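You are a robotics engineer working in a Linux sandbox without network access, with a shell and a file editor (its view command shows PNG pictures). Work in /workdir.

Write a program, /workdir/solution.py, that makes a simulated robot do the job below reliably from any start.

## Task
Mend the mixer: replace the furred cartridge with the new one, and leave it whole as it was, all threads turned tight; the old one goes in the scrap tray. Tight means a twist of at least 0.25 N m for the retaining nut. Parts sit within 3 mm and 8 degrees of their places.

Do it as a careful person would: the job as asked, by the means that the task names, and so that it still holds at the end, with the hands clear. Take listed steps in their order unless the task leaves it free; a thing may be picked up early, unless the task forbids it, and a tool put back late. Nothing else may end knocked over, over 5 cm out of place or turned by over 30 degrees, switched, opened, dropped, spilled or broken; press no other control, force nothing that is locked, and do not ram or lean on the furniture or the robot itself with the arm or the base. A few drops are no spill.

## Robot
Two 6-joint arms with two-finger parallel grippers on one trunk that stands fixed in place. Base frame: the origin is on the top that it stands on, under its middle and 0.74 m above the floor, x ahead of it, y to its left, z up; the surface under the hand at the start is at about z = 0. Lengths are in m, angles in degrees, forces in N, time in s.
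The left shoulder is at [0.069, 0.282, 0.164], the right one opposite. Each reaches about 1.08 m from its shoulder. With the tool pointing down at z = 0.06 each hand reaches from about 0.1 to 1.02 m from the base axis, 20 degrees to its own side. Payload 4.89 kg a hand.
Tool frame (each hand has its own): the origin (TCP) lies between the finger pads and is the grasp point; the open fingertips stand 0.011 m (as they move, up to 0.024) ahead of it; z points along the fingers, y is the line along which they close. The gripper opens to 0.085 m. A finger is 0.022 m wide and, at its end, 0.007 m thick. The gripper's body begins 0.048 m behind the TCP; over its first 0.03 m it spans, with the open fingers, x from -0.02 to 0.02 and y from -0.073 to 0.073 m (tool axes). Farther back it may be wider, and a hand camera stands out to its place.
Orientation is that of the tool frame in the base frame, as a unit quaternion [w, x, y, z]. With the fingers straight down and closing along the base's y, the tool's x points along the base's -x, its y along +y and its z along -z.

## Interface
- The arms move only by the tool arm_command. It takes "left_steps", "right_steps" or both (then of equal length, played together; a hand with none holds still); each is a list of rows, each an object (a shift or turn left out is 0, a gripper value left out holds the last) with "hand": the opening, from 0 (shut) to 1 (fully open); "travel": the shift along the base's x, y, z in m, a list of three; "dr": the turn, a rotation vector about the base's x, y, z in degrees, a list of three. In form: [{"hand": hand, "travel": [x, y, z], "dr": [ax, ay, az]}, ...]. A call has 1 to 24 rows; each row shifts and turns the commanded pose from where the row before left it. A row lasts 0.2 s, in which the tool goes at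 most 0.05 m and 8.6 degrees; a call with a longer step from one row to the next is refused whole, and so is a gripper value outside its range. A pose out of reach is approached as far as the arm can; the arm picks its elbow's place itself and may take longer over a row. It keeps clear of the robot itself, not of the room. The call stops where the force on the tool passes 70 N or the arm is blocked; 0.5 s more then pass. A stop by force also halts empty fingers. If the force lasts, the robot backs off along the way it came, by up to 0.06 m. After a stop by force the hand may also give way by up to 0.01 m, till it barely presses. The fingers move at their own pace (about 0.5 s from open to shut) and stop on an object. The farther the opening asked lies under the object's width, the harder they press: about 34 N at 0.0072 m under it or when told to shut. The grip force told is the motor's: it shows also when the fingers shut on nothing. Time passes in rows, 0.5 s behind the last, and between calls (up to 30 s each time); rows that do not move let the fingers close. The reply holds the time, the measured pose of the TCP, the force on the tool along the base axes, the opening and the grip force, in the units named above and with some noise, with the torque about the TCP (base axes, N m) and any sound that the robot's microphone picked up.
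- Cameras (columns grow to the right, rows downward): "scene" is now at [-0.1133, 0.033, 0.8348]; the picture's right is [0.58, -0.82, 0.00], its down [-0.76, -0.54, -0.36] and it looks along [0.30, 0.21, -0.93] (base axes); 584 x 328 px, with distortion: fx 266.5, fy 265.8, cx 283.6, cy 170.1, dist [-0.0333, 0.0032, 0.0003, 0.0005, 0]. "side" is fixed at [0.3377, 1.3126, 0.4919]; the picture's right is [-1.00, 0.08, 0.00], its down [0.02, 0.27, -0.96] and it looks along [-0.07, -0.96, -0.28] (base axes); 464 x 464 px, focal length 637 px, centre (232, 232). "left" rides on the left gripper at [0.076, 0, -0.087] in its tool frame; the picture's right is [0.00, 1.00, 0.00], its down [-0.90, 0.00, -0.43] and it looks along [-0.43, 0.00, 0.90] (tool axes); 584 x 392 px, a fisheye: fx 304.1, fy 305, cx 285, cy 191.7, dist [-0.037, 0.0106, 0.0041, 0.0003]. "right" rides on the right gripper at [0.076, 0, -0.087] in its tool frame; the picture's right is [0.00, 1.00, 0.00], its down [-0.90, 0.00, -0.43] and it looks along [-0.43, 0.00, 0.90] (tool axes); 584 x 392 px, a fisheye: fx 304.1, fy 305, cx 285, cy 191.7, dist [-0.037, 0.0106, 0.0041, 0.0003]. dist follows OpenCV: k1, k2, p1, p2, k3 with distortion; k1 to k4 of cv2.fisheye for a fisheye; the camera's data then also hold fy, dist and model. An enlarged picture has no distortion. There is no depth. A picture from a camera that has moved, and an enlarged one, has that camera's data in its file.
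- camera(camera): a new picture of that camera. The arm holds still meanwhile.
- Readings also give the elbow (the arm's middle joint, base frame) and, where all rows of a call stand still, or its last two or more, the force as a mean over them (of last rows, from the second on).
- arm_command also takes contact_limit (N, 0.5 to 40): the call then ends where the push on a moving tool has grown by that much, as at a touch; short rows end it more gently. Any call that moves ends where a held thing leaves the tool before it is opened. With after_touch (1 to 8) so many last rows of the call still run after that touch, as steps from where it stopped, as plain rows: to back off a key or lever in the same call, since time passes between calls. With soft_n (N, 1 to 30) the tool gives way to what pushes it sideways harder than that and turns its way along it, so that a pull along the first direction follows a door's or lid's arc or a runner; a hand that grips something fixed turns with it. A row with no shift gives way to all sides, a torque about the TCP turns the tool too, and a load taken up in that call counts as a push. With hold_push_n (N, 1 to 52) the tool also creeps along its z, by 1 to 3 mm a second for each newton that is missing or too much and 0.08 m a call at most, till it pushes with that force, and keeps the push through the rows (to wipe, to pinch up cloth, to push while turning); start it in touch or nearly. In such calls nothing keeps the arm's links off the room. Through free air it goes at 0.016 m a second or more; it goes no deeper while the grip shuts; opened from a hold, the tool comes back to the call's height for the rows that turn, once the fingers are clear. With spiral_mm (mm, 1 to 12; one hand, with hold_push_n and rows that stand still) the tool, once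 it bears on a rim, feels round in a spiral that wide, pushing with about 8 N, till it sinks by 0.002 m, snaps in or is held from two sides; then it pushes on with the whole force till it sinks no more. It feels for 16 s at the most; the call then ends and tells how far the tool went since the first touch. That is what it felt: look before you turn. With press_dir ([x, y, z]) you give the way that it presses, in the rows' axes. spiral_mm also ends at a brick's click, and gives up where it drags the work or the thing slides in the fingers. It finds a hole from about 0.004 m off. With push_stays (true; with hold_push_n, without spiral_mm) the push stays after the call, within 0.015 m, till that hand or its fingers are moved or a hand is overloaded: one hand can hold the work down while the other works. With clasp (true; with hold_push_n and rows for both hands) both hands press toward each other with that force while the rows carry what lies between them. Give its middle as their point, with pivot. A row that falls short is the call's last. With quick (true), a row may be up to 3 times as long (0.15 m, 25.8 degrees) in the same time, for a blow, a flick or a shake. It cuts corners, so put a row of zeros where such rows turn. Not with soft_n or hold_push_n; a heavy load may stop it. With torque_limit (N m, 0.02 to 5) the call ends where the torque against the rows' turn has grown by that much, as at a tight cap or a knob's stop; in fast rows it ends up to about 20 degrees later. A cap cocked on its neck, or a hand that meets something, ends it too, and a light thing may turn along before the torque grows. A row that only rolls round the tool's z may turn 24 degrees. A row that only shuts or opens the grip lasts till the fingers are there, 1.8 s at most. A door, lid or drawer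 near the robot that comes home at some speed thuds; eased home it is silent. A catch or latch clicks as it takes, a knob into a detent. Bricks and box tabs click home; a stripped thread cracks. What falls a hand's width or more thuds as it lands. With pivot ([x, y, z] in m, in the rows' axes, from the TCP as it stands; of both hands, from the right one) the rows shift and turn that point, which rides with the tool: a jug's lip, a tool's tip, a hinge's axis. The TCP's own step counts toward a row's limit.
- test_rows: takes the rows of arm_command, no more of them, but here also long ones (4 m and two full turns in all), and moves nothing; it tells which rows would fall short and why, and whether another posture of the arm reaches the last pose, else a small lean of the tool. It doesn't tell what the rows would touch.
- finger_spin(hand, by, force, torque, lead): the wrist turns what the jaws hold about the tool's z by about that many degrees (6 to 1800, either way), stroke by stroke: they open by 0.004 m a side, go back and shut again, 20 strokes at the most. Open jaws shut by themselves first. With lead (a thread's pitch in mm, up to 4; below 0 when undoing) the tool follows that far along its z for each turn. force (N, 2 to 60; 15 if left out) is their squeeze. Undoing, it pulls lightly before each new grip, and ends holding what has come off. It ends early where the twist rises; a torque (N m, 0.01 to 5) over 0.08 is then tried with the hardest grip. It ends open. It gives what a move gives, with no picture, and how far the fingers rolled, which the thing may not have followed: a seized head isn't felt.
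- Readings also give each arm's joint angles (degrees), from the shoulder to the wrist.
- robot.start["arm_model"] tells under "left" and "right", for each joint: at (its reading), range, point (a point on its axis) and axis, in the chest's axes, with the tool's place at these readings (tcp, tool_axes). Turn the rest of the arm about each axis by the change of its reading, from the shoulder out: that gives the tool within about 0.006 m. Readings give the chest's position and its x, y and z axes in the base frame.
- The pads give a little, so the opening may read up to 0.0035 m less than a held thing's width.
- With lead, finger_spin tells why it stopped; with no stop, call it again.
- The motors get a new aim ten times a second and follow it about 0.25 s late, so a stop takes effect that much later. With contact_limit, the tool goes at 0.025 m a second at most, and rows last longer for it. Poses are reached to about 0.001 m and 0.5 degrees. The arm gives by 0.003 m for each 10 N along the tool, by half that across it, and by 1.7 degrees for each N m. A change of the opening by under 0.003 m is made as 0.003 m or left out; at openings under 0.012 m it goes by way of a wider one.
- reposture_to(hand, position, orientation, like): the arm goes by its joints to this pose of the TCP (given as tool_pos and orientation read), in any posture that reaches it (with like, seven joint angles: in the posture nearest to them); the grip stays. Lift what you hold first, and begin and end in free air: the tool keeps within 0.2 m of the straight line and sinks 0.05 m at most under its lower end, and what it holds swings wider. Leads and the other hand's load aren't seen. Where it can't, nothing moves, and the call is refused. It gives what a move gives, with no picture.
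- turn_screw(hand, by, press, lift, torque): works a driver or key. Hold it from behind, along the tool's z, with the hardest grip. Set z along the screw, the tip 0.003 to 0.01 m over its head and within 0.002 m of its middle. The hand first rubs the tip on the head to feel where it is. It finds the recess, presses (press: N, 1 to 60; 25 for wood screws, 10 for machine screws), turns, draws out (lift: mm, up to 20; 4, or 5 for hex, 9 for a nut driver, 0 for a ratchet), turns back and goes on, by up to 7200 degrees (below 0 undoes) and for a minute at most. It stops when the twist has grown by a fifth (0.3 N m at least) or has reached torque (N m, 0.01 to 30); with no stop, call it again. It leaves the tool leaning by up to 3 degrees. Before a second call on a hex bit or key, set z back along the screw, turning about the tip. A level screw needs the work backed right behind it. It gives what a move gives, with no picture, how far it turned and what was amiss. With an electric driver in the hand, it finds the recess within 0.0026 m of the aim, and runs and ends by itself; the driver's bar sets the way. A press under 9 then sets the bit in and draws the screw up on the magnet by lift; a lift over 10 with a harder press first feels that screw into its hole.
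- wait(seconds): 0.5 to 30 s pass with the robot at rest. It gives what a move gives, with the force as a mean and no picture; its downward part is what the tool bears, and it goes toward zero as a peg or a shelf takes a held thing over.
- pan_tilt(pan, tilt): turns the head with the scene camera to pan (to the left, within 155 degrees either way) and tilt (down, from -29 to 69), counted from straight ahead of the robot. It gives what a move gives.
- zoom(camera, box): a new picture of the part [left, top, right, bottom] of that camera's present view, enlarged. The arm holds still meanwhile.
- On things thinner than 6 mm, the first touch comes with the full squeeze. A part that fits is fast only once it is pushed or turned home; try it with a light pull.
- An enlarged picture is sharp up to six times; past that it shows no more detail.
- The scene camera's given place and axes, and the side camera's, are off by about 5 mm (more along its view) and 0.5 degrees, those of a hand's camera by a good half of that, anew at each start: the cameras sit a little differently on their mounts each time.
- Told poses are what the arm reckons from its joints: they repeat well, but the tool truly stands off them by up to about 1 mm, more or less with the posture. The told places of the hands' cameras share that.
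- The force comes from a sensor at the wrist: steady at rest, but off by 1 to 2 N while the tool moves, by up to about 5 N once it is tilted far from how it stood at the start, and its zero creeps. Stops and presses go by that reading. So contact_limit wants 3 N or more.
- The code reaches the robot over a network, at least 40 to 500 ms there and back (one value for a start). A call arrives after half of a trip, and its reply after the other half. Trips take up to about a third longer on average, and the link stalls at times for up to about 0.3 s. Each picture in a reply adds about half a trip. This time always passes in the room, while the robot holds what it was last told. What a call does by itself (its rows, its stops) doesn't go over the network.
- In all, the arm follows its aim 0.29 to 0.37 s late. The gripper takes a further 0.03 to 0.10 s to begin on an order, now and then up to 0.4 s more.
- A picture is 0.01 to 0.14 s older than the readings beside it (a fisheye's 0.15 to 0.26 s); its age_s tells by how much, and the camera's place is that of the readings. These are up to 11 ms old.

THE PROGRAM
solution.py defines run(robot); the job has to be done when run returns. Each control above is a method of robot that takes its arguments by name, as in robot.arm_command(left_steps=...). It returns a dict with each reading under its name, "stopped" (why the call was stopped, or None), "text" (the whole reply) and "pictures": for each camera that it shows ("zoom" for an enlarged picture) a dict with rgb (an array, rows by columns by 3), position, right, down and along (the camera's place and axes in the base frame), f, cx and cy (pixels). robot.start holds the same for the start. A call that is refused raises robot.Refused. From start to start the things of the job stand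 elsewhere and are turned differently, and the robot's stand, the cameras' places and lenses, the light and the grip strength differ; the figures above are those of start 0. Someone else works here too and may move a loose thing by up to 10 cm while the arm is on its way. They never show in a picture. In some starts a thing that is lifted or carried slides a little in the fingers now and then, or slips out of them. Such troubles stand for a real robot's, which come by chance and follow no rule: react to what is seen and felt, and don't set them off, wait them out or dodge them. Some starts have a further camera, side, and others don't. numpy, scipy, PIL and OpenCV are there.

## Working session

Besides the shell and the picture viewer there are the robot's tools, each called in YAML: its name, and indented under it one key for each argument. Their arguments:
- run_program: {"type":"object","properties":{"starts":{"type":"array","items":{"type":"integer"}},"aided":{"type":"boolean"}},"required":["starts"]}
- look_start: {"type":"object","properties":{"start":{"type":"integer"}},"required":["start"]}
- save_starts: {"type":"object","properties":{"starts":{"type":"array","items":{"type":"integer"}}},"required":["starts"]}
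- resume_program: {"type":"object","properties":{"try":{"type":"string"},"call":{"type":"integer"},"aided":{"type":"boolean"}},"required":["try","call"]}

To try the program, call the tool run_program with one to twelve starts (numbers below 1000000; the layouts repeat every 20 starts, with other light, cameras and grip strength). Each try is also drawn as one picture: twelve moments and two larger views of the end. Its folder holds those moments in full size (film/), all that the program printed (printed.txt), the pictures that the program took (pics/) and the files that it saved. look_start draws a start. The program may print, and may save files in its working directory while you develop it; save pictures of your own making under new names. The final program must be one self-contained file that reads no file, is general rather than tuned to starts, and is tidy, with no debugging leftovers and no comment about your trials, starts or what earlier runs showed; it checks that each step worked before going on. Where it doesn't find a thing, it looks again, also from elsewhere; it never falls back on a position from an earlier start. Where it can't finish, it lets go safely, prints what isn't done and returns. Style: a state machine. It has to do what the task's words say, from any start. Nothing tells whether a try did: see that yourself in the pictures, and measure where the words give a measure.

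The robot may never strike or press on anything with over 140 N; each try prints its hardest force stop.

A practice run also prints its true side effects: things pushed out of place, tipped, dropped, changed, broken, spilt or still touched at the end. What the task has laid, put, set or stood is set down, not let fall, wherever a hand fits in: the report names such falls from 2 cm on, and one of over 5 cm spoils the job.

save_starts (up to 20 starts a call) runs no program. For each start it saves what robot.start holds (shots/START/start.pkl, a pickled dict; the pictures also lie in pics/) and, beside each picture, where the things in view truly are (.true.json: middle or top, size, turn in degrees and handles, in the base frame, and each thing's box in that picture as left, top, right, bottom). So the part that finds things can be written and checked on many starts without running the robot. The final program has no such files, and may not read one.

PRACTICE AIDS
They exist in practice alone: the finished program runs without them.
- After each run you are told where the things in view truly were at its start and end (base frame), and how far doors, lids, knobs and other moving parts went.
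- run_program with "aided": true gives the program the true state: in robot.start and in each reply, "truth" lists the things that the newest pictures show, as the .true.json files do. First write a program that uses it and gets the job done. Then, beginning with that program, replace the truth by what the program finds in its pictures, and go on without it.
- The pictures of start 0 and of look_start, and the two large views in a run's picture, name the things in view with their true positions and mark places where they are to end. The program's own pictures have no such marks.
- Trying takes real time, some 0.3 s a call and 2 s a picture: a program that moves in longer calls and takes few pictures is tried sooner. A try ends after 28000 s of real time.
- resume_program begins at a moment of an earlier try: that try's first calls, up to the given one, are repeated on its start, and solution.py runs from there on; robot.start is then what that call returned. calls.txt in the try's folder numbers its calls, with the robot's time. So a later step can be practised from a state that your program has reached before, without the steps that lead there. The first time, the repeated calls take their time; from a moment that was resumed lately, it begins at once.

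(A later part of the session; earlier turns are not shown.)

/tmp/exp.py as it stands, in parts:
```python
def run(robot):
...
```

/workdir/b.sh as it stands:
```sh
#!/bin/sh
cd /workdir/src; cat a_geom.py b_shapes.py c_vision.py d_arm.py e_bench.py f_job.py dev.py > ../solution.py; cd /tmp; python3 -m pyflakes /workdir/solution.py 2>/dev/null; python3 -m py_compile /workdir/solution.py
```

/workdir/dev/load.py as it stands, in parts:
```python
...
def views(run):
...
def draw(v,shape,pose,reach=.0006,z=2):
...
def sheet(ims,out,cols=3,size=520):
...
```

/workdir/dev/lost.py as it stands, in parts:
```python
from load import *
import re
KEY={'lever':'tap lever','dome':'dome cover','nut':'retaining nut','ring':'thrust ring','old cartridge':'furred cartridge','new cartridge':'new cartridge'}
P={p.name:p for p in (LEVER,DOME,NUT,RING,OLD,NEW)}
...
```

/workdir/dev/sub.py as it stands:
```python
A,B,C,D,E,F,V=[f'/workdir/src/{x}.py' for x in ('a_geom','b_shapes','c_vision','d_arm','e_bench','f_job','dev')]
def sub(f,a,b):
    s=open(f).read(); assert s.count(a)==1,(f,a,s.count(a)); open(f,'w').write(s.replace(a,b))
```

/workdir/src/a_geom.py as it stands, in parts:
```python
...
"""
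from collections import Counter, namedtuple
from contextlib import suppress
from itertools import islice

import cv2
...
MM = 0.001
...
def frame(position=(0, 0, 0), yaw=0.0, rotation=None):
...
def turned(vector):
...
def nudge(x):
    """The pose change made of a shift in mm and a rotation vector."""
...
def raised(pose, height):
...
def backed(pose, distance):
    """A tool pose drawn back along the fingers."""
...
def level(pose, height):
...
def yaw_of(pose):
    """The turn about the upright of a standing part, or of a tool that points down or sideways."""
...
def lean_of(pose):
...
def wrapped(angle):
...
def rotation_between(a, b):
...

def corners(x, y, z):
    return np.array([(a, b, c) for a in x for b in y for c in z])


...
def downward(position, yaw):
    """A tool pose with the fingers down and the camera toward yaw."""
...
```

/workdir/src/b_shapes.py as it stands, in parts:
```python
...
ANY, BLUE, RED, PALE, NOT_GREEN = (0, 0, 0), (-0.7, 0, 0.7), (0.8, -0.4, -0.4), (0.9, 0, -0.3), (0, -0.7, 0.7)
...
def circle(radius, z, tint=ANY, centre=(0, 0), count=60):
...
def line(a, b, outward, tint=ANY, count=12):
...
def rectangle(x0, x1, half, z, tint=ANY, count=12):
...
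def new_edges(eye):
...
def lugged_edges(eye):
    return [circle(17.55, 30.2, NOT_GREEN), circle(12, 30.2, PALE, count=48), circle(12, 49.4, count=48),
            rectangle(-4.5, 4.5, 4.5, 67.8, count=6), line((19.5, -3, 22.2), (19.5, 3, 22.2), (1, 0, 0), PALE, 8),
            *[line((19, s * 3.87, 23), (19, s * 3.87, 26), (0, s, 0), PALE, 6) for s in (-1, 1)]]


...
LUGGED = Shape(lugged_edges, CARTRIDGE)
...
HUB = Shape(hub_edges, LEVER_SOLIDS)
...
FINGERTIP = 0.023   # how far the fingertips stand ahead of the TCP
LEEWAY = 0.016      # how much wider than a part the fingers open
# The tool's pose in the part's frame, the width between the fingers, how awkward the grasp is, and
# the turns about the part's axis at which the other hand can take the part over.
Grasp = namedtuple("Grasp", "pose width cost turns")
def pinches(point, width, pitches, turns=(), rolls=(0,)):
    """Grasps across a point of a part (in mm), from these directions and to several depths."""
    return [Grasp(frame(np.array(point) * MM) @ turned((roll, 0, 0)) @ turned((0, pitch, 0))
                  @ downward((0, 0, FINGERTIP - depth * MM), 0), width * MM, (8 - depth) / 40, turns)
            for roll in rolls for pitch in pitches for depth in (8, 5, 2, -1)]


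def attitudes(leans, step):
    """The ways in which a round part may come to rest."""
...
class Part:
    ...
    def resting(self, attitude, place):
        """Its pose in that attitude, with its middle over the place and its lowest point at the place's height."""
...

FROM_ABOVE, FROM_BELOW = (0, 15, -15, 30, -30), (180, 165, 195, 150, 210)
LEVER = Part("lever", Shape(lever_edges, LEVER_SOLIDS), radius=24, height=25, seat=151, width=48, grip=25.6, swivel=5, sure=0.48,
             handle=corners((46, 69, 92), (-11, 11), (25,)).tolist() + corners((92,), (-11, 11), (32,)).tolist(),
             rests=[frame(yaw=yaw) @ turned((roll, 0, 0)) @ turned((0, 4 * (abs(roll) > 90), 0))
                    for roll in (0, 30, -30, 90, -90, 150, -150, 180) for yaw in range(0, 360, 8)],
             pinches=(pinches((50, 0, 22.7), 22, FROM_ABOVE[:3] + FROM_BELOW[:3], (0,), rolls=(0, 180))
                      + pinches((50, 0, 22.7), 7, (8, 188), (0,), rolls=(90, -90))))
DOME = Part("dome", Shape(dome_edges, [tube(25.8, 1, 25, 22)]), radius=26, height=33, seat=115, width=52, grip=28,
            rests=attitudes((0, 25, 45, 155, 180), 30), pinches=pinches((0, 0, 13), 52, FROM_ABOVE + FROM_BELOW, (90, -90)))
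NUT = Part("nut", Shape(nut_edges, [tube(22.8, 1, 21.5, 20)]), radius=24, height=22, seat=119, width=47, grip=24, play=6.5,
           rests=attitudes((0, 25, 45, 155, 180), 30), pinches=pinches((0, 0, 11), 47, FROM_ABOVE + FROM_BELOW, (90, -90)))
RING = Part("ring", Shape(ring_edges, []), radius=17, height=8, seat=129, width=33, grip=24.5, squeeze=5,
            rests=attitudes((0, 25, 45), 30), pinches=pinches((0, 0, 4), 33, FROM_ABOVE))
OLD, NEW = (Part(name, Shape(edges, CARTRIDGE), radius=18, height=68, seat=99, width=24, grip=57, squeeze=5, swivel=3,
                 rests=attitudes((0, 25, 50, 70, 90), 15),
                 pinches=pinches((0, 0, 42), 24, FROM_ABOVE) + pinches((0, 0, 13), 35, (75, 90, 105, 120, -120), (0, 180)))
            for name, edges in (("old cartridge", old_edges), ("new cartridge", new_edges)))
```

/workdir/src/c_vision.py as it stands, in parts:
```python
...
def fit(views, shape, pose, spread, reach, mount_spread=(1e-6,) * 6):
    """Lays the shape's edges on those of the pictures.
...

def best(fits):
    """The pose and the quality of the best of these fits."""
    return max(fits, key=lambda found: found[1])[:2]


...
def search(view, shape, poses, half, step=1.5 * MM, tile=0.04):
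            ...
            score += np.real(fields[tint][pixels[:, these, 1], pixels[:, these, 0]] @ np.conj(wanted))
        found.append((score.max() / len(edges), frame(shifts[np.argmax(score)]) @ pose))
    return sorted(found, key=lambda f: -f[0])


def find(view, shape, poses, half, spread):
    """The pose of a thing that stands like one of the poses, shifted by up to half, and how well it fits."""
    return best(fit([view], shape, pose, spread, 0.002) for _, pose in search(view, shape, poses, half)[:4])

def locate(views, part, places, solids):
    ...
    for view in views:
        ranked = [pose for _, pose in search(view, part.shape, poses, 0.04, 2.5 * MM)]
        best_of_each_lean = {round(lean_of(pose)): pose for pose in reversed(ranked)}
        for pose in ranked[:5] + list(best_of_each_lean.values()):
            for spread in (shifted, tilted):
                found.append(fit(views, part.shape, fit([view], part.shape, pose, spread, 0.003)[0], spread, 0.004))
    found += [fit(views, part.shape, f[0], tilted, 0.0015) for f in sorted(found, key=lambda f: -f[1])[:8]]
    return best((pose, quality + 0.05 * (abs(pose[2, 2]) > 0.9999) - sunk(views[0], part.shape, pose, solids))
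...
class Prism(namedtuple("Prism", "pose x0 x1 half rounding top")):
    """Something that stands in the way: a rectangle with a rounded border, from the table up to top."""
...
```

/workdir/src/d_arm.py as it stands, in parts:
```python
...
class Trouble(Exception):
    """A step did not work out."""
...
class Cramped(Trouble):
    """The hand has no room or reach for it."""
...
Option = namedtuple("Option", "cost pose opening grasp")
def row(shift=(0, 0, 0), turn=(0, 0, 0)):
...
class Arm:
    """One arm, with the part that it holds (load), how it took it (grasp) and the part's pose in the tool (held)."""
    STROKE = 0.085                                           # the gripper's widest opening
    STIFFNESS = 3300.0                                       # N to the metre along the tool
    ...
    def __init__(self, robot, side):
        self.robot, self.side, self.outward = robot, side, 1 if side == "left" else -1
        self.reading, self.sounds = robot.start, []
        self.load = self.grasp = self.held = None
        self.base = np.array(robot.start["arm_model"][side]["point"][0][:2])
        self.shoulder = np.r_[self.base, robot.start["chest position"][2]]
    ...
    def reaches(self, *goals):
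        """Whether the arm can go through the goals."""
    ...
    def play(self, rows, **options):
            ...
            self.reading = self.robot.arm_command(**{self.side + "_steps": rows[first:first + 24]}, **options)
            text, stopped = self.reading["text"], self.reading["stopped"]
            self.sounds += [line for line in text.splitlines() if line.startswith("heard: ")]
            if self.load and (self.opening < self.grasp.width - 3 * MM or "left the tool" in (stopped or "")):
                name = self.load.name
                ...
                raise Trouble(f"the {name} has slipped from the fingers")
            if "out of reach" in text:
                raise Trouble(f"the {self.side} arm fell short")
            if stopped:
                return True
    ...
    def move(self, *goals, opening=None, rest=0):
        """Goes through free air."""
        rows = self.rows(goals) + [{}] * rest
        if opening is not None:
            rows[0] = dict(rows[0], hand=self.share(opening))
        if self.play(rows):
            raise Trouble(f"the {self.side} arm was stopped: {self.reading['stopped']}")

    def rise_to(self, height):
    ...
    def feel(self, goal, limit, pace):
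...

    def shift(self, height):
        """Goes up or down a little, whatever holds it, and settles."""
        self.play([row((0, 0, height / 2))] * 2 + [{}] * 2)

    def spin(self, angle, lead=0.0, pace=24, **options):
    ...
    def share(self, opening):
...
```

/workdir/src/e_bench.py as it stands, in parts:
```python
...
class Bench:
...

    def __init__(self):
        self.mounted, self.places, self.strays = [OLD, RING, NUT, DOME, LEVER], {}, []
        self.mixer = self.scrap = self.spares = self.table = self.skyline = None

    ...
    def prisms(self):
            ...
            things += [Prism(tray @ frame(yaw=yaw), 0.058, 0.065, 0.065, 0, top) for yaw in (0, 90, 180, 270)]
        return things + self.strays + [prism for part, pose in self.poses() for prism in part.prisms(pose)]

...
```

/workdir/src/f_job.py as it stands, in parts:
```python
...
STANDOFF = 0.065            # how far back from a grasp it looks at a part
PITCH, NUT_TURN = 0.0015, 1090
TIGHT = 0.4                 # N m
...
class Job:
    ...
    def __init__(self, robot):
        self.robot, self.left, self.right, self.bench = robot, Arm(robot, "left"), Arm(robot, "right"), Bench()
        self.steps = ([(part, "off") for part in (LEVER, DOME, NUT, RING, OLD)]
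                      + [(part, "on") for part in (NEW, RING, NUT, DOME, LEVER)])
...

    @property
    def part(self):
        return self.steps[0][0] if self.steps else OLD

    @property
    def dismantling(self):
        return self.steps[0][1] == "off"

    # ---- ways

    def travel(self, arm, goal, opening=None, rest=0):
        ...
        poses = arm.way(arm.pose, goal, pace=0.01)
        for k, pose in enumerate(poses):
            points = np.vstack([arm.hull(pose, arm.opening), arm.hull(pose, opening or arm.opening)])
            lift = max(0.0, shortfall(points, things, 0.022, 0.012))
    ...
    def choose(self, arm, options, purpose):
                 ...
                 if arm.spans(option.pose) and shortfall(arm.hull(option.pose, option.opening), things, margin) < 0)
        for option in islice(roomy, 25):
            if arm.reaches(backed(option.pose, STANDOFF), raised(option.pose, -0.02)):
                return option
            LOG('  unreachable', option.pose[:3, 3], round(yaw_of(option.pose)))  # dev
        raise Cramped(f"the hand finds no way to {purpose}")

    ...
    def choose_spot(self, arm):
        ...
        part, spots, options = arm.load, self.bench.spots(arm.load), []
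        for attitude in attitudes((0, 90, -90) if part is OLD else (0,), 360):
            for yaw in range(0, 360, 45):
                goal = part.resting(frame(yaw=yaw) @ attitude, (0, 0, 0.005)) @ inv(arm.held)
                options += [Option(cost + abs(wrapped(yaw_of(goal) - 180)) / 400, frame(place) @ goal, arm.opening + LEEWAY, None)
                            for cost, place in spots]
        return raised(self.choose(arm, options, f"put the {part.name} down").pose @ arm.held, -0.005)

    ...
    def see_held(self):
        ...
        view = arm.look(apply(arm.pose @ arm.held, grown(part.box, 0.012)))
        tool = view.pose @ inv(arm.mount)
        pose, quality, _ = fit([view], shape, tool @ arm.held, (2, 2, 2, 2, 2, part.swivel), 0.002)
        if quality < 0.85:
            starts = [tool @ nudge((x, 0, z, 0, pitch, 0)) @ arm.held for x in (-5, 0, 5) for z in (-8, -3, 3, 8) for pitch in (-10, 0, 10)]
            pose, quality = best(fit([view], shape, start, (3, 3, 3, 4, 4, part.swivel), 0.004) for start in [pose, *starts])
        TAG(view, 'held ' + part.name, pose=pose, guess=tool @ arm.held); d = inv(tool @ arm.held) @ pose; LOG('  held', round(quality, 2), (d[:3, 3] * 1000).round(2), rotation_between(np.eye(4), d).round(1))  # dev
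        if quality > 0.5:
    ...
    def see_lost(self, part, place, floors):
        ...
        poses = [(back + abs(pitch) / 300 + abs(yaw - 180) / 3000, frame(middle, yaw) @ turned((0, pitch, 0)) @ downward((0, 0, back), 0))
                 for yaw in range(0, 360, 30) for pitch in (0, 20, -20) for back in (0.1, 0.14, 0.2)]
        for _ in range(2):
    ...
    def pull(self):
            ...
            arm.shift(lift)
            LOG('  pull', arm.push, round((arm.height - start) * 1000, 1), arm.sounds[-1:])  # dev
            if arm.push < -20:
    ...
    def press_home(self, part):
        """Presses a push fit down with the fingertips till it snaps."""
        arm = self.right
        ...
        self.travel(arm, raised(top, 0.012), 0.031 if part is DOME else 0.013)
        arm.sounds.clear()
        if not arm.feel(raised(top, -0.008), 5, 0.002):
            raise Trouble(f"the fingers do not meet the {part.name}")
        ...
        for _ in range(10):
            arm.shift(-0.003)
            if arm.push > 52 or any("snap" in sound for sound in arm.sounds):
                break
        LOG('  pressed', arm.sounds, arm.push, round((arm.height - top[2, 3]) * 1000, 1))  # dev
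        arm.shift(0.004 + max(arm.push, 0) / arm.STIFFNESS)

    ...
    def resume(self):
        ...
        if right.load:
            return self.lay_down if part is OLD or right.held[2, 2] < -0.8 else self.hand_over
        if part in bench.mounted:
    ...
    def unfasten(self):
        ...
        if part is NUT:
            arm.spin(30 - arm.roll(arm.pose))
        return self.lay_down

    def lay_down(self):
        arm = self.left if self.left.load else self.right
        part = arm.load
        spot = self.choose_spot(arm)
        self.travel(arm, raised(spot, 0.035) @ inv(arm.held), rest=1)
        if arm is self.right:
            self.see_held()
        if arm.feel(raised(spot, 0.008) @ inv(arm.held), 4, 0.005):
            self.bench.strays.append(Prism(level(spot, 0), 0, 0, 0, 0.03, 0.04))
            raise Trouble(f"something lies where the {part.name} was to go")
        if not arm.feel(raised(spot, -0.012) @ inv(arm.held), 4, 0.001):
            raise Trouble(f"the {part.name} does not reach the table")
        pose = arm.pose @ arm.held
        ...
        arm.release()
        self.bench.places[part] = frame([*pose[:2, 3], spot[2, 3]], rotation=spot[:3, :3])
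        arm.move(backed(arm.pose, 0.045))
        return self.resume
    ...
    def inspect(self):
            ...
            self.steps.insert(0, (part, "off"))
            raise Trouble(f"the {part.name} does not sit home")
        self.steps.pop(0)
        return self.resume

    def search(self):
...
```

```bash
cd /workdir/dev; python3 - <<'E'
from sub import *
sub(B,'''    return [circle(17.55, 30.2, NOT_GREEN), circle(12, 30.2, PALE, count=48), circle(12, 49.4, count=48),
            rectangle(-4.5, 4.5, 4.5, 67.8, count=6), line((19.5, -3, 22.2), (19.5, 3, 22.2), (1, 0, 0), PALE, 8),
''','''    return [*new_edges(eye), line((19.5, -3, 22.2), (19.5, 3, 22.2), (1, 0, 0), PALE, 8),
''')
E
cat > hc.py <<'E'
from load import *
P={p.name:p for p in (LEVER,DOME,NUT,RING,OLD,NEW)}
def held(v,sh,part,tool,h,X,Z,Pt,reach):
    sp=(2,2,2,2,2,part.swivel)
    R=[fit([v],sh,tool@h,sp,.002)]
    R+=[fit([v],sh,tool@nudge((x,0,z,0,pt,0))@h,(3,2,3,2,4,part.swivel),reach) for x in X for z in Z for pt in Pt]
    R+=[fit([v],sh,r[0],sp,.0015) for r in sorted(R,key=lambda r:-r[1])[:4]]
    return best(R)
def one(run):
  out=[]; rng=np.random.default_rng(int(run[-2:]))
  for name,part in P.items():
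   for v in [v for v in views(run) if v.tag=='held '+name][-1:]:
    g=v.meta['guess']; tool=v.tool; sh={NEW:LUGGED,LEVER:HUB}.get(part,part.shape)
    if (inv(tool)@g)[2,2]>-.9: continue
    p,q,_=fit([v],sh,g,(2,2,2,2,2,part.swivel),.002)
    s=rng.uniform(-1,1,3)*(6,6,8); h=nudge((s[0],0,s[1],0,s[2],0))@inv(tool)@p; o=f"{name[:3]} {q:.2f}/{fit([v],sh,tool@h,(2,2,2,2,2,part.swivel),.002)[1]:.2f}"
    for A in (((-5,0,5),(-5,0,5),(-7,0,7),.002),((-4,0,4),(-6,-2,2,6),(-7,0,7),.003)):
        t0=time.time(); r,qq=held(v,sh,part,tool,h,*A); d=inv(p)@r
        o+=f" [{qq:.2f} {norm(d[:3,3])*1000:.1f} {lean_of(d):.1f}]"
    out.append(o)
  return run[-2:]+' '+' | '.join(out)+f' {time.time()-t0:.0f}s'
if __name__=='__main__':
    from multiprocessing import Pool
    cv2.setNumThreads(1)
    for s in Pool(2).imap(one,sys.argv[1:]): print(s,flush=True)
E
timeout 570 python3 hc.py 035_start50 035_start45 035_start46 035_start49 035_start51 035_start52 035_start56 035_start61
```

```text
50 lev 0.98/0.25 [0.98 0.0 0.0] [0.98 0.0 0.0] | dom 0.98/0.42 [0.99 0.0 0.0] [0.99 0.0 0.0] | nut 0.95/0.47 [0.97 0.3 0.2] [0.97 0.3 0.2] | rin 0.96/0.97 [0.97 0.4 0.4] [0.97 0.4 0.4] | old 0.79/0.30 [0.80 0.0 0.0] [0.80 0.0 0.0] | new 0.84/0.35 [0.84 0.0 0.0] [0.84 0.1 0.0] 2s
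45 lev 0.97/0.97 [0.98 0.0 0.0] [0.98 0.0 0.0] | dom 0.97/0.52 [0.97 0.0 0.0] [0.97 0.0 0.0] | nut 0.96/0.53 [0.96 0.0 0.0] [0.96 0.0 0.0] | rin 0.97/0.24 [0.97 0.2 0.2] [0.97 0.2 0.2] | old 0.87/0.30 [0.87 0.0 0.0] [0.87 0.0 0.0] | new 0.81/0.40 [0.82 1.0 0.3] [0.81 0.0 0.0] 2s
46 lev 0.94/0.94 [0.94 0.1 0.0] [0.94 0.1 0.0] | dom 0.91/0.46 [0.91 0.0 0.0] [0.91 0.0 0.0] | nut 0.94/0.25 [0.96 0.2 0.2] [0.97 0.1 0.2] | rin 0.95/0.33 [0.95 0.0 0.0] [0.95 0.0 0.0] | old 0.93/0.93 [0.93 0.2 0.0] [0.93 0.0 0.0] | new 0.82/0.81 [0.82 0.2 0.1] [0.83 0.0 0.0] 2s
49 lev 0.99/0.99 [0.99 0.0 0.1] [0.99 0.0 0.1] | dom 0.94/0.95 [0.95 0.1 0.1] [0.95 0.1 0.1] | nut 0.93/0.22 [0.94 0.0 0.0] [0.95 0.0 0.1] | rin 0.92/0.92 [0.92 0.2 0.1] [0.92 0.2 0.1] | old 0.88/0.89 [0.89 0.1 0.1] [0.89 0.1 0.1] | new 0.84/0.47 [0.84 0.0 0.0] [0.84 0.1 0.0] 2s
51 lev 0.93/0.93 [0.94 0.1 0.2] [0.94 0.0 0.0] | dom 0.94/0.94 [0.94 0.1 0.1] [0.94 0.1 0.1] | nut 0.90/0.20 [0.92 0.2 0.2] [0.92 0.1 0.1] | rin 0.93/0.27 [0.93 0.1 0.0] [0.93 0.2 0.2] | old 0.88/0.77 [0.88 0.1 0.0] [0.88 0.1 0.0] | new 0.82/0.23 [0.82 0.0 0.0] [0.82 0.0 0.1] 2s
52 lev 0.98/0.98 [0.98 0.0 0.0] [0.98 0.0 0.0] | dom 0.94/0.60 [0.94 0.0 0.0] [0.94 0.0 0.0] | nut 0.92/0.32 [0.93 0.0 0.0] [0.93 0.1 0.1] | rin 0.94/0.49 [0.94 0.0 0.0] [0.94 0.1 0.1] | old 0.80/0.60 [0.86 0.3 0.1] [0.86 0.3 0.1] | new 0.84/0.39 [0.84 0.0 0.0] [0.84 0.0 0.0] 2s
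56 lev 0.98/0.97 [0.98 0.0 0.0] [0.98 0.1 0.0] | dom 0.95/0.81 [0.96 0.0 0.0] [0.96 0.0 0.0] | nut 0.91/0.92 [0.93 0.2 0.2] [0.94 0.2 0.1] | rin 0.93/0.49 [0.94 0.1 0.2] [0.95 0.2 0.2] | old 0.84/0.83 [0.84 0.0 0.0] [0.84 0.0 0.0] | new 0.84/0.39 [0.84 0.0 0.0] [0.84 0.1 0.0] 2s
61 lev 0.96/0.96 [0.97 0.0 0.0] [0.97 0.0 0.0] | dom 0.95/0.50 [0.95 0.0 0.0] [0.95 0.0 0.0] | nut 0.89/0.29 [0.91 0.1 0.1] [0.92 0.4 0.4] | rin 0.97/0.28 [0.97 0.2 0.2] [0.97 0.2 0.2] | old 0.83/0.83 [0.83 0.1 0.0] [0.83 0.1 0.0] | new 0.74/0.59 [0.81 0.2 0.0] [0.82 0.2 0.0] 2s
```

```bash
cd /workdir/dev; python3 - <<'E'
from sub import *
sub(F,'''        pose, quality, _ = fit([view], shape, tool @ arm.held, (2, 2, 2, 2, 2, part.swivel), 0.002)
        if quality < 0.85:
            starts = [tool @ nudge((x, 0, z, 0, pitch, 0)) @ arm.held for x in (-5, 0, 5) for z in (-8, -3, 3, 8) for pitch in (-10, 0, 10)]
            pose, quality = best(fit([view], shape, start, (3, 3, 3, 4, 4, part.swivel), 0.004) for start in [pose, *starts])
''','''        fits = [fit([view], shape, tool @ arm.held, spread, 0.002)]
        if fits[0][1] < 0.9:
            slides = [nudge((x, 0, z, 0, pitch, 0)) for x, z, pitch in corners((-4, 0, 4), (-6, -2, 2, 6), (-7, 0, 7))]
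            fits += [fit([view], shape, tool @ slide @ arm.held, spread, 0.003) for slide in slides]
            fits += [fit([view], shape, pose, spread, 0.0015) for pose, _, _ in ranked(fits)[:4]]
        pose, quality = best(fits)
''')
sub(F,"        tool = view.pose @ inv(arm.mount)\n","        tool, spread = view.pose @ inv(arm.mount), (2.5, 2, 2.5, 2, 3, part.swivel)\n")
sub(C,'''def best(fits):
    """The pose and the quality of the best of these fits."""
    return max(fits, key=lambda found: found[1])[:2]
''','''def ranked(fits):
    return sorted(fits, key=lambda found: -found[1])


def best(fits):
    """The pose and the quality of the best of these fits."""
    return ranked(fits)[0][:2]
''')
sub(C,'''        found.append((score.max() / len(edges), frame(shifts[np.argmax(score)]) @ pose))
    return sorted(found, key=lambda f: -f[0])
''','''        found.append((frame(shifts[np.argmax(score)]) @ pose, score.max() / len(edges)))
    return [pose for pose, _ in ranked(found)]
''')
sub(C,"for _, pose in search(view, shape, poses, half)[:4])","for pose in search(view, shape, poses, half)[:4])")
sub(C,'''        ranked = [pose for _, pose in search(view, part.shape, poses, 0.04, 2.5 * MM)]
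        best_of_each_lean = {round(lean_of(pose)): pose for pose in reversed(ranked)}
        for pose in ranked[:5] + list(best_of_each_lean.values()):
''','''        guesses = search(view, part.shape, poses, 0.04, 2.5 * MM)
        best_of_each_lean = {round(lean_of(pose)): pose for pose in reversed(guesses)}
        for pose in guesses[:5] + list(best_of_each_lean.values()):
''')
sub(C,"for f in sorted(found, key=lambda f: -f[1])[:8]]","for f in ranked(found)[:8]]")
E
python3 - <<'E'
from load import *
ims=[]
for r in ('035_start47','035_start46'):
  V=[v for v in views(r) if v.tag in('seated lever',)]
  for v in V[:1]+V[-2:]:
    p=v.meta['pose']; s=v.meta['seat']
    q,qq,_=fit([v],HUB,p,(.5,.5,3,4,4,5),.002); d=inv(s)@q; print(r,v.meta['n'],round(qq,2),(d[:3,3]*1000).round(1),rotation_between(np.eye(4),d).round(1))
    ims.append(draw(v,LEVER.shape,p))
sheet(ims,'a.png',size=420)
E
```

```text
035_start47 24 0.95 [ 0.1 -0.1 -0.1] [-0.3  0.3  0.1]
035_start47 275 0.97 [-0.3 -0.4  1.2] [-0.3  0.4 -0.1]
035_start47 285 0.92 [-0.4 -0.4  0.4] [-0.   3.8  0.7]
035_start46 24 0.95 [-0.3 -0.1  0.2] [-0.2  0.2  0.1]
035_start46 261 0.95 [-0.3 -0.5  1.4] [-0.2  0.4 -0.4]
035_start46 272 0.97 [-0.3 -0.1 -0. ] [-0.2  0.3 -0.3]
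```

View /workdir/v/a.png

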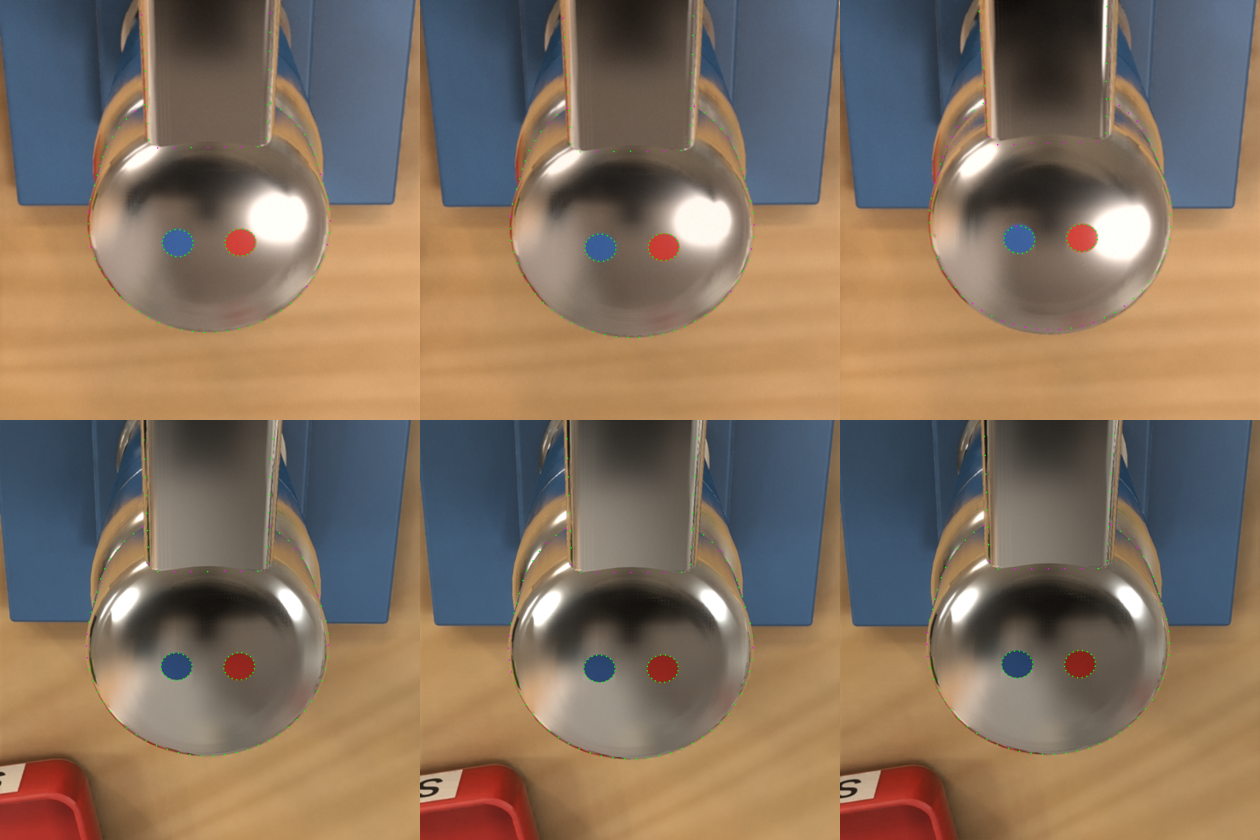

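```bash
cd /workdir; grep -B3 -A14 '#   touch' runs/035_start47/trace.txt | grep -v zoom | cut -c1-175; cd dev; python3 - <<'E'
from load import *
for r in ('035_start47','035_start46','035_start45','035_start49','035_start50','035_start51','035_start52','035_start56','035_start61','034_start37','034_start40','034_start41','034_start42'):
  V=views(r); o=r[-2:]
  for tag,sh in (('seated dome',DOME.shape),('seated lever',HUB)):
    for v in [v for v in V if v.tag==tag][-1:]:
      p=v.meta['pose']; s=v.meta['seat']
      q,qq=best(fit([v],sh,s@nudge((0,0,0,0,pt,0)),(.5,.5,3,4,4,5 if sh is HUB else .01),.002) for pt in (0,3,-3)); d=inv(s)@q; o+=f" | {qq:.2f} {(d[:3,3]*1000).round(1)} {rotation_between(np.eye(4),d).round(1)}"
  print(o)
E
```

```text
 249 arm_com r n=2 d=[  0.2  -0.1 -51.8] r=[ 0.2 -0.5 -0.1] [31.0]  -> t=379.6 p=[0.248, 0.0535, 0.1832] j6=58.8 F=[-1.1, 0.0, -0.1] M=[-0.03, -0.17, 0.02] w=0.0315 g=0.0
 250 arm_com r n=11 d=[ -0.   -0.  -20.2] r=[-0.2  0.5 -0.1]  contact_limit=5 -> t=381.9 p=[0.248, 0.0534, 0.1722] j6=58.6 F=[-0.8, -0.6, 1.1] M=[0.02, -0.15, 0.02] w=0.0315 g
        STOP stopped in row 8 (right hand): the force on the tool changed by as much as was asked; the commanded pose now lies on the row's line, as far along as the tool got
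#   touch 1.2 1.1
 251 arm_com r n=4 d=[ 0.  0. -3.] r=[0. 0. 0.]   -> t=383.4 p=[0.248, 0.0535, 0.172] j6=58.6 F=[-1.4, -1.7, 7.5] M=[-0.03, -0.06, 0.01] w=0.0315 g=0.9
 252 arm_com r n=4 d=[ 0.  0. -3.] r=[0. 0. 0.]   -> t=384.9 p=[0.2481, 0.0536, 0.1719] j6=58.7 F=[-2.7, -3.1, 14.7] M=[-0.12, -0.03, 0.01] w=0.0321 g=1.9
 253 arm_com r n=4 d=[ 0.  0. -3.] r=[0. 0. 0.]   -> t=387.1 p=[0.2482, 0.0548, 0.171] j6=58.7 F=[-3.3, -0.6, 19.5] M=[-0.16, 0.05, 0.0] w=0.0288 g=2.8
        >> heard: snap
#   pressed ['heard: snap'] 19.5 0.0
 254 arm_com r n=4 d=[0.  0.  9.9] r=[0. 0. 0.]   -> t=388.2 p=[0.2481, 0.0537, 0.1727] j6=58.7 F=[-0.1, 0.1, -1.4] M=[-0.03, -0.03, 0.01] w=0.0312 g=0.0
        STOP stopped in row 4 (right hand): the held thing left the tool; the commanded pose is now the measured one
 255 arm_com r n=4 d=[-0.1 -0.2 62.3] r=[ 0.1 -0.1 -0.1] [85.0]  -> t=389.8 p=[0.248, 0.0533, 0.2347] j6=58.7 F=[-0.5, 0.1, -0.6] M=[-0.05, -0.08, 0.0] w=0.0852 g=0.0
#   mixer 1.0 [ 0.04  0.31 -0.47] -0.01
#   seated 0.65 [-0.27  0.07 -0.83] [ 0.1 -0.1  0. ]
# == lever on 389.8 call 257
 258 test_ro r n=4 d=[  66.1  173.9 -229.1] r=[0.  0.  5.6]  
--
 276 arm_com r n=2 d=[ -0.   -1.  -23.9] r=[0.  0.1 0.3] [13.0]  -> t=412.6 p=[0.2479, 0.0528, 0.2106] j6=58.7 F=[-1.1, 0.0, -0.4] M=[-0.02, -0.19, 0.02] w=0.0132 g=0.0
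 277 arm_com r n=10 d=[ -0.    0.5 -19.6] r=[ 0.   0.1 -0.1]  contact_limit=5 -> t=414.8 p=[0.2479, 0.0534, 0.2001] j6=58.7 F=[-0.3, 0.0, 0.4] M=[-0.04, -0.02, 0.03] w=0.0132 
        STOP stopped in row 8 (right hand): the force on the tool changed by as much as was asked; the commanded pose now lies on the row's line, as far along as the tool got
#   touch 1.1 0.4
 278 arm_com r n=4 d=[ 0.  0. -3.] r=[0. 0. 0.]   -> t=416.3 p=[0.2479, 0.0535, 0.2] j6=58.7 F=[-1.1, -0.9, 6.8] M=[-0.1, 0.01, 0.04] w=0.0132 g=0.1
 279 arm_com r n=4 d=[ 0.  0. -3.] r=[0. 0. 0.]   -> t=417.8 p=[0.2479, 0.0536, 0.1999] j6=58.7 F=[-2.2, -2.4, 14.0] M=[-0.15, 0.05, 0.04] w=0.0132 g=0.7
 280 arm_com r n=4 d=[ 0.  0. -3.] r=[0. 0. 0.]   -> t=419.3 p=[0.2479, 0.0538, 0.1998] j6=58.7 F=[-3.1, -4.1, 21.2] M=[-0.19, 0.09, 0.03] w=0.0132 g=1.8
 281 arm_com r n=4 d=[ 0.  0. -3.] r=[0. 0. 0.]   -> t=420.8 p=[0.2477, 0.0536, 0.1991] j6=58.7 F=[-4.6, -3.5, 26.6] M=[-0.24, 0.14, 0.05] w=0.0132 g=1.9
        >> heard: snap
#   pressed ['heard: snap'] 26.6 0.1
 282 arm_com r n=4 d=[ 0.   0.  12.1] r=[0. 0. 0.]   -> t=422.3 p=[0.2477, 0.0534, 0.2001] j6=58.7 F=[0.1, 0.3, -0.3] M=[-0.07, -0.01, 0.01] w=0.0132 g=0.0
        >> heard: pop
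 283 arm_com r n=4 d=[ 0.2 -0.1 34.9] r=[ 0.   0.1 -0.1] [85.0]  -> t=423.8 p=[0.2481, 0.0536, 0.2352] j6=58.5 F=[0.2, -0.4, -0.3] M=[0.01, 0.01, 0.01] w=0.0849 g=0.2
#   mixer 1.0 [-0.15 -0.13 -0.09] 0.0
#   seated 0.77 [ 0.2  -0.33 -1.05] [0.  0.6 2. ]
# == old cartridge end 423.8 call 285
47 | 0.85 [-0.3  0.  -0.8] [ 0.1  0.1 -0. ] | 0.93 [-0.4 -0.3  0.3] [-0.   3.8  0.7]
46 | 0.93 [-0.4 -0.2 -0.5] [-0.2 -0.1  0. ] | 0.97 [-0.3 -0.1  0. ] [-0.1  0.3 -0.3]
45 | 0.88 [-0.1  0.3  0.1] [-0.2  0.1  0. ] | 0.96 [-0.3 -0.1  0.4] [-0.8  0.6  1.5]
49 | 0.87 [ 0.1 -0.1  0.1] [-0.2 -2.2 -0. ] | 0.97 [-0.1 -0.1  0.7] [-0.2  0.3  0.5]
50 | 0.91 [-0.3  0.2 -0.4] [ 0.6 -0.1  0. ] | 0.93 [-0.2 -0.1  0.3] [0.3 0.5 0.1]
51 | 0.88 [-0.2  0.1  0.1] [ 0.3  0.1 -0. ] | 0.97 [ 0.1 -0.1  0. ] [-0.2 -0.1 -0.5]
52 | 0.87 [-0.1 -0.   0.3] [ 0.   0.3 -0. ] | 0.86 [ 0.2 -0.   0.8] [0.  0.7 0.1]
56 | 0.89 [ 0.1 -0.2 -0.1] [ 0.1 -0.7 -0. ] | 0.96 [-0.2 -0.1  0.3] [ 0.4  0.5 -0.2]
61 | 0.90 [-0.3 -0.4  0. ] [0.1 0.1 0. ] | 0.99 [-0.  -0.5  0.5] [-0.   0.3 -0. ]
37 | 0.73 [-0.3  0.1  0.5] [ 0.3  1.3 -0. ] | 0.98 [-0.  -0.   0.1] [ 0.1  0.2 -0.3]
40 | 0.79 [ 0.1 -0.2 -0.7] [-0.6 -3.   0. ] | 0.97 [-0.1 -0.2  0. ] [ 0.1 -0.2 -0.2]
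41 | 0.80 [-0.2 -0.2 -0.5] [-0.7 -2.  -0. ] | 0.98 [-0.1 -0.3  0.4] [-0.4  0.4 -0.6]
42 | 0.92 [ 0.2 -0.   0.3] [ 0.  -0.6 -0. ] | 0.98 [ 0.  -0.2  0.6] [-0.1  0.4  0.3]
```

```bash
cd /workdir; for r in runs/028* runs/029* runs/033* runs/034* runs/035*; do echo -n "$(basename $r | sed 's/_start/:/') "; awk '/^# ==/{st=substr($3,1,2) $4} /heard: (pop|snap|click|crack)/&&/>>/{ if (st ~ /on$/ || st ~ /end/) printf "%s:%s ", st, $3}' $r/trace.txt; echo -n "| "; done; echo; for r in 035_start46 035_start49 035_start56 034_start42 035_start51; do grep -B2 '#   pressed' runs/$r/trace.txt | grep arm_com | sed 's/.*p=/p=/' ; done; grep -h -A1 -B3 'heard: pop' runs/035_start47/trace.txt | head -5 | cut -c1-170
```

```text
028:1 doon:snap leon:snap | 029:13 doon:snap leon:snap | 029:14 doon:snap leon:snap | 029:15 doon:snap leon:snap | 029:17 | 029:18 | 029:8 | 033:18 doon:snap leon:snap | 033:2 doon:snap leon:snap | 033:3 doon:snap leon:snap | 034:37 doon:snap leon:snap | 034:40 doon:snap leon:snap | 034:41 doon:snap leon:snap | 034:42 doon:snap leon:snap | 035:45 doon:snap leon:snap | 035:46 doon:snap leon:snap | 035:47 doon:snap leon:snap leon:pop | 035:49 doon:snap leon:snap | 035:50 doon:snap leon:snap | 035:51 doon:snap leon:snap | 035:52 doon:snap leon:snap | 035:56 doon:snap leon:snap | 035:59 | 035:61 doon:snap leon:snap | 
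p=[0.2428, -0.016, 0.1706] j6=81.9 F=[-1.8, -3.3, 13.9] M=[-0.06, 0.16, -0.01] w=0.0313 g=2.3
p=[0.2427, -0.0158, 0.1985] j6=81.6 F=[-6.1, -5.6, 36.2] M=[-0.07, 0.33, 0.01] w=0.0139 g=4.6
p=[0.2213, 0.1332, 0.171] j6=78.8 F=[-2.7, -1.9, 11.7] M=[-0.25, -0.05, -0.05] w=0.0316 g=1.7
p=[0.2209, 0.1333, 0.1992] j6=78.8 F=[-4.8, -6.0, 43.9] M=[-0.49, 0.16, -0.03] w=0.0136 g=4.0
p=[0.2073, 0.0786, 0.1715] j6=-10.7 F=[-2.9, -6.6, 20.7] M=[-0.05, 0.13, 0.03] w=0.0316 g=2.8
p=[0.2075, 0.0785, 0.1999] j6=-11.0 F=[-4.7, -10.5, 41.9] M=[-0.27, 0.29, 0.02] w=0.0136 g=1.4
p=[0.2532, 0.1322, 0.1713] j6=70.8 F=[-3.4, -1.6, 18.2] M=[-0.06, 0.0, 0.0] w=0.0295 g=3.1
p=[0.2526, 0.1317, 0.1994] j6=70.5 F=[-6.0, -9.7, 46.6] M=[-0.35, 0.09, 0.01] w=0.0127 g=10.9
p=[0.2402, 0.0553, 0.1711] j6=86.7 F=[-2.3, -3.9, 20.3] M=[-0.22, 0.18, 0.0] w=0.032 g=4.0
p=[0.2412, 0.0563, 0.1993] j6=86.9 F=[-2.1, -0.4, 23.8] M=[-0.12, 0.23, 0.0] w=0.0096 g=0.0
  31 arm_com r n=4 d=[0. 0. 1.] r=[0. 0. 0.]   -> t=41.8 p=[0.2477, 0.0543, 0.1763] j6=58.6 F=[0.5, 0.7, -19.9] M=[0.03, -0.04, -0.05] w=0.048 g=43.7
#   pull -19.9 0.0 []
  32 arm_com r n=4 d=[0. 0. 1.] r=[0. 0. 0.]   -> t=43.3 p=[0.248, 0.0545, 0.1832] j6=58.5 F=[-0.5, -0.2, -1.6] M=[0.02, -0.1, 0.0] w=0.048 g=43.9
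        >> heard: pop
#   pull -1.6 6.9 ['heard: pop']
```

```bash
cd /workdir/dev; python3 - <<'E'
from sub import *
# ---- sounds and press
sub(A,"from itertools import islice\n","")
sub(A,'''def corners(x, y, z):''','''def alike(a, b, distance, angle):
    return norm((a - b)[:3, 3]) < distance and norm(rotation_between(a, b)) < angle


def corners(x, y, z):''')
sub(D,'''        self.reading, self.sounds = robot.start, []
        self.load = self.grasp = self.held = None
''','''        self.reading = robot.start
        self.load = self.grasp = self.held = self.click = None
''')
sub(D,'''    """One arm, with the part that it holds (load), how it took it (grasp) and the part's pose in the tool (held)."""
''','''    """One arm and the part that it holds (load), with how it took it (grasp) and the part's pose in the tool (held).

    click is the last sound of a push fit: a snap as it takes, a pop as it lets go.
    """
''')
sub(D,'''    @property
    def push(self):
        """The upward force on the tool."""
        return self.reading[self.side + "_force"][2]
''','''    @property
    def force(self):
        return np.array(self.reading[self.side + "_force"])

    @property
    def push(self):
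        """The upward force on the tool."""
        return self.force[2]
''')
sub(D,'''            text, stopped = self.reading["text"], self.reading["stopped"]
            self.sounds += [line for line in text.splitlines() if line.startswith("heard: ")]
''','''            stopped = self.reading["stopped"]
            for heard in re.findall("heard: (.*)", self.reading["text"]):
                self.click = [self.click, *re.findall("snap|pop", heard)][-1]
''')
sub(A,"from collections import","import re\nfrom collections import")
sub(D,'''            if "out of reach" in text:
                raise Trouble(f"the {self.side} arm fell short")
''','')
sub(D,'''        rows = self.rows(goals) + [{}] * rest
        if opening is not None:
            rows[0] = dict(rows[0], hand=self.share(opening))
        if self.play(rows):
            raise Trouble(f"the {self.side} arm was stopped: {self.reading['stopped']}")
''','''        for way in (goals, goals[-1:]):
            rows = self.rows(way) + [{}] * rest
            if opening is not None:
                rows[0] = dict(rows[0], hand=self.share(opening))
            if self.play(rows):
                raise Trouble(f"the {self.side} arm was stopped: {self.reading['stopped']}")
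            if alike(self.pose, goals[-1], 0.004, 2.5):
                return
            LOG('  short', ((self.pose - goals[-1])[:3, 3] * 1000).round(1), rotation_between(goals[-1], self.pose).round(1))  # dev
        self.barred.append(goals[-1])
        raise Cramped(f"the {self.side} arm fell short")
''')
sub(D,"        self.reading = robot.start\n","        self.reading, self.barred = robot.start, []\n")
sub(D,'''    click is the last sound of a push fit: a snap as it takes, a pop as it lets go.
''','''    click is the last sound of a push fit: a snap as it takes, a pop as it lets go.
    barred lists the poses that the arm has failed to get to.
''')
sub(D,'''    def shift(self, height):
        """Goes up or down a little, whatever holds it, and settles."""
        self.play([row((0, 0, height / 2))] * 2 + [{}] * 2)
''','''    def shift(self, height, aside=(0, 0)):
        """Goes up or down a little, whatever holds it, and settles."""
        self.play([row(np.r_[aside, height] / 2)] * 2 + [{}] * 2)
''')
sub(F,'''        arm.sounds.clear()
''','''        arm.click, free = None, arm.force
''')
sub(F,'''            arm.shift(-0.003)
            if arm.push > 52 or any("snap" in sound for sound in arm.sounds):
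                break
        LOG('  pressed', arm.sounds, arm.push, round((arm.height - top[2, 3]) * 1000, 1))  # dev
''','''            arm.shift(-0.003, (arm.force - free)[:2] / (2 * arm.STIFFNESS))
            if arm.push > 52 or arm.click == "snap":
                break
        LOG('  pressed', [arm.click], arm.push, round((arm.height - top[2, 3]) * 1000, 1), (arm.force - free)[:2])  # dev
''')
sub(F,'''"""Presses a push fit down with the fingertips till it snaps."""''','''"""Presses a push fit straight down with the fingertips, giving way sideways, till it snaps."""''')
s=open(F).read().replace("arm.sounds[-1:]","[arm.click]"); open(F,'w').write(s)
sub(F,'''            raise Trouble(f"the {part.name} does not sit home")
''','''            raise Trouble(f"the {part.name} does not sit home")
        if part in (DOME, LEVER) and self.right.click == "pop":
            raise Trouble(f"the {part.name} has sprung loose")
''')
# ---- choose
sub(F,'''        for option in islice(roomy, 25):
            if arm.reaches(backed(option.pose, STANDOFF), raised(option.pose, -0.02)):
                return option
            LOG('  unreachable', option.pose[:3, 3], round(yaw_of(option.pose)))  # dev
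''','''        refused = []
        for option in roomy:
            if len(refused) > 30:
                break
            if not any(alike(option.pose, pose, 0.015, 12) for pose in refused) and not any(alike(option.pose, pose, 0.07, 12) for pose in arm.barred):
                if arm.reaches(backed(option.pose, STANDOFF), raised(option.pose, -0.02)):
                    return option
                refused.append(option.pose)
                LOG('  unreachable', option.pose[:3, 3], round(yaw_of(option.pose)))  # dev
''')
sub(F,"        for k, pose in enumerate(poses):\n","        for k, pose in enumerate(poses if len(poses) > 2 else []):\n")
sub(F,"for pitch in (0, 20, -20) for back in","for pitch in (0, 20, -20, 38, -38) for back in")
# ---- bases
sub(E,'''    def __init__(self):
        self.mounted, self.places, self.strays = [OLD, RING, NUT, DOME, LEVER], {}, []
''','''    def __init__(self, bases=()):
        self.mounted, self.places = [OLD, RING, NUT, DOME, LEVER], {}
        self.others = [Prism(frame([*base, 0]), 0, 0, 0, 0.08, 0.24) for base in bases]
''')
sub(E,"things + self.strays +","things + self.others +")
sub(F,"self.bench.strays.append","self.bench.others.append")
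sub(F,'''        self.robot, self.left, self.right, self.bench = robot, Arm(robot, "left"), Arm(robot, "right"), Bench()
''','''        self.robot, self.left, self.right = robot, Arm(robot, "left"), Arm(robot, "right")
        self.bench = Bench([self.left.base, self.right.base])
''')
# ---- parts on their sides
sub(B,'''    return [Grasp(frame(np.array(point) * MM) @ turned((roll, 0, 0)) @ turned((0, pitch, 0))
                  @ downward((0, 0, FINGERTIP - depth * MM), 0), width * MM, (8 - depth) / 40, turns)
            for roll in rolls for pitch in pitches for depth in (8, 5, 2, -1)]
''','''    ways = [frame(np.array(point) * MM) @ turned((roll, 0, 0)) @ turned((0, pitch, 0)) for roll in rolls for pitch in pitches]
    return [Grasp(way @ downward((0, 0, FINGERTIP - depth * MM), 0), width * MM, (8 - depth) / 40, turns * (lean_of(way) > 35))
            for way in ways for depth in (8, 5, 2, -1)]
''')
sub(B,"turns * (lean_of(way) > 35))","turns if lean_of(way) > 35 else ())")
sub(B,'''# the turns about the part's axis at which the other hand can take the part over.''','''# if the other hand is needed to set the part upright, the turns about its axis at which that can take it.''')
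sub(B,"FROM_ABOVE, FROM_BELOW = (0, 15, -15, 30, -30), (180, 165, 195, 150, 210)","FROM_ABOVE, FROM_BELOW, ASLANT = (0, 15, -15, 30, -30), (180, 165, 195, 150, 210), (60, -60)")
sub(B,"rests=attitudes((0, 25, 45, 155, 180), 30), pinches=pinches((0, 0, 13), 52, FROM_ABOVE + FROM_BELOW, (90, -90)))",
      "rests=attitudes((0, 25, 45, 90, 155, 180), 20),\n            pinches=pinches((0, 0, 13), 52, FROM_ABOVE + ASLANT) + pinches((0, 0, 13), 52, FROM_BELOW, (90, -90)))")
sub(B,"rests=attitudes((0, 25, 45, 155, 180), 30), pinches=pinches((0, 0, 11), 47, FROM_ABOVE + FROM_BELOW, (90, -90)))",
      "rests=attitudes((0, 25, 45, 90, 155, 180), 20),\n           pinches=pinches((0, 0, 11), 47, FROM_ABOVE + ASLANT) + pinches((0, 0, 11), 47, FROM_BELOW, (90, -90)))")
sub(B,"rests=attitudes((0, 25, 45), 30), pinches=pinches((0, 0, 4), 33, FROM_ABOVE))","rests=attitudes((0, 25, 45, 90), 20), pinches=pinches((0, 0, 4), 33, FROM_ABOVE + ASLANT))")
sub(F,"return self.lay_down if part is OLD or right.held[2, 2] < -0.8 else self.hand_over","return self.hand_over if right.grasp.turns and part is not OLD else self.lay_down")
sub(F,'''        for attitude in attitudes((0, 90, -90) if part is OLD else (0,), 360):
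            for yaw in range(0, 360, 45):
                goal = part.resting(frame(yaw=yaw) @ attitude, (0, 0, 0.005)) @ inv(arm.held)
                options += [Option(cost + abs(wrapped(yaw_of(goal) - 180)) / 400, frame(place) @ goal, arm.opening + LEEWAY, None)
                            for cost, place in spots]
''','''        leans = (0, 90, -90) if part is OLD else (0, 28, -28) if arm.held[2, 2] > -0.75 else (0,)
        for attitude in attitudes(leans, 360):
            for yaw in range(0, 360, 45):
                goal = part.resting(frame(yaw=yaw) @ attitude, (0, 0, 0.005)) @ inv(arm.held)
                options += [Option(cost + abs(wrapped(yaw_of(goal) - 180)) / 400, frame(place) @ goal, arm.opening + LEEWAY, None)
                            for cost, place in spots]
''')
sub(F,'''        self.bench.places[part] = frame([*pose[:2, 3], spot[2, 3]], rotation=spot[:3, :3])
''','''        self.bench.places[part] = frame([*pose[:2, 3], spot[2, 3]], rotation=spot[:3, :3]) if part is OLD else level(pose, 0)
''')
# ---- low entry
sub(F,"        self.travel(arm, raised(spot, 0.035) @ inv(arm.held), rest=1)\n","        self.travel(arm, raised(spot, HOVER) @ inv(arm.held), rest=1)\n")
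sub(F,"PITCH, NUT_TURN","HOVER = 0.031               # how high a part is brought to where it is put down\nPITCH, NUT_TURN")
sub(F,'''            arm.spin(30 - arm.roll(arm.pose))
        return self.lay_down
''','''            arm.spin(30 - arm.roll(arm.pose))
        return self.carry_low if part is OLD else self.lay_down

    def carry_low(self):
        """Brings the old cartridge down beside the scrap tray and in just over the rim, so that it cannot fall far into it."""
        arm = self.right
        spot = raised(self.choose_spot(arm), HOVER)
        beside = [frame(0.11 * frame(yaw=yaw)[:3, 0]) @ spot @ inv(arm.held) for yaw in range(0, 360, 20)]
        options = [Option(norm((pose - arm.pose)[:3, 3]), pose, arm.opening, None) for pose in beside]
        self.travel(arm, self.choose(arm, options, "come down beside the scrap tray").pose, rest=1)
        self.see_held()
        arm.move(raised(arm.pose, (spot @ inv(arm.held))[2, 3] - arm.height))
        arm.feel(spot @ inv(arm.held), 4, 0.005)
        return self.lay_down
''')
E
cd ..; ./b.sh; python3 dev/names.py; grep -n 'Bench()' dev/*.py | head
```

```text
undefined set()
unused set()
dev/fallback_032.py:899:        self.robot, self.left, self.right, self.bench = robot, Arm(robot, "left"), Arm(robot, "right"), Bench()
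dev/lost.py:8:        m=a.meta; B=Bench(); B.mixer=m['mixer']; B.mounted=[P[n] for n in m['mounted']]; B.places={P[n]:q for n,q in m['places'].items()}
```

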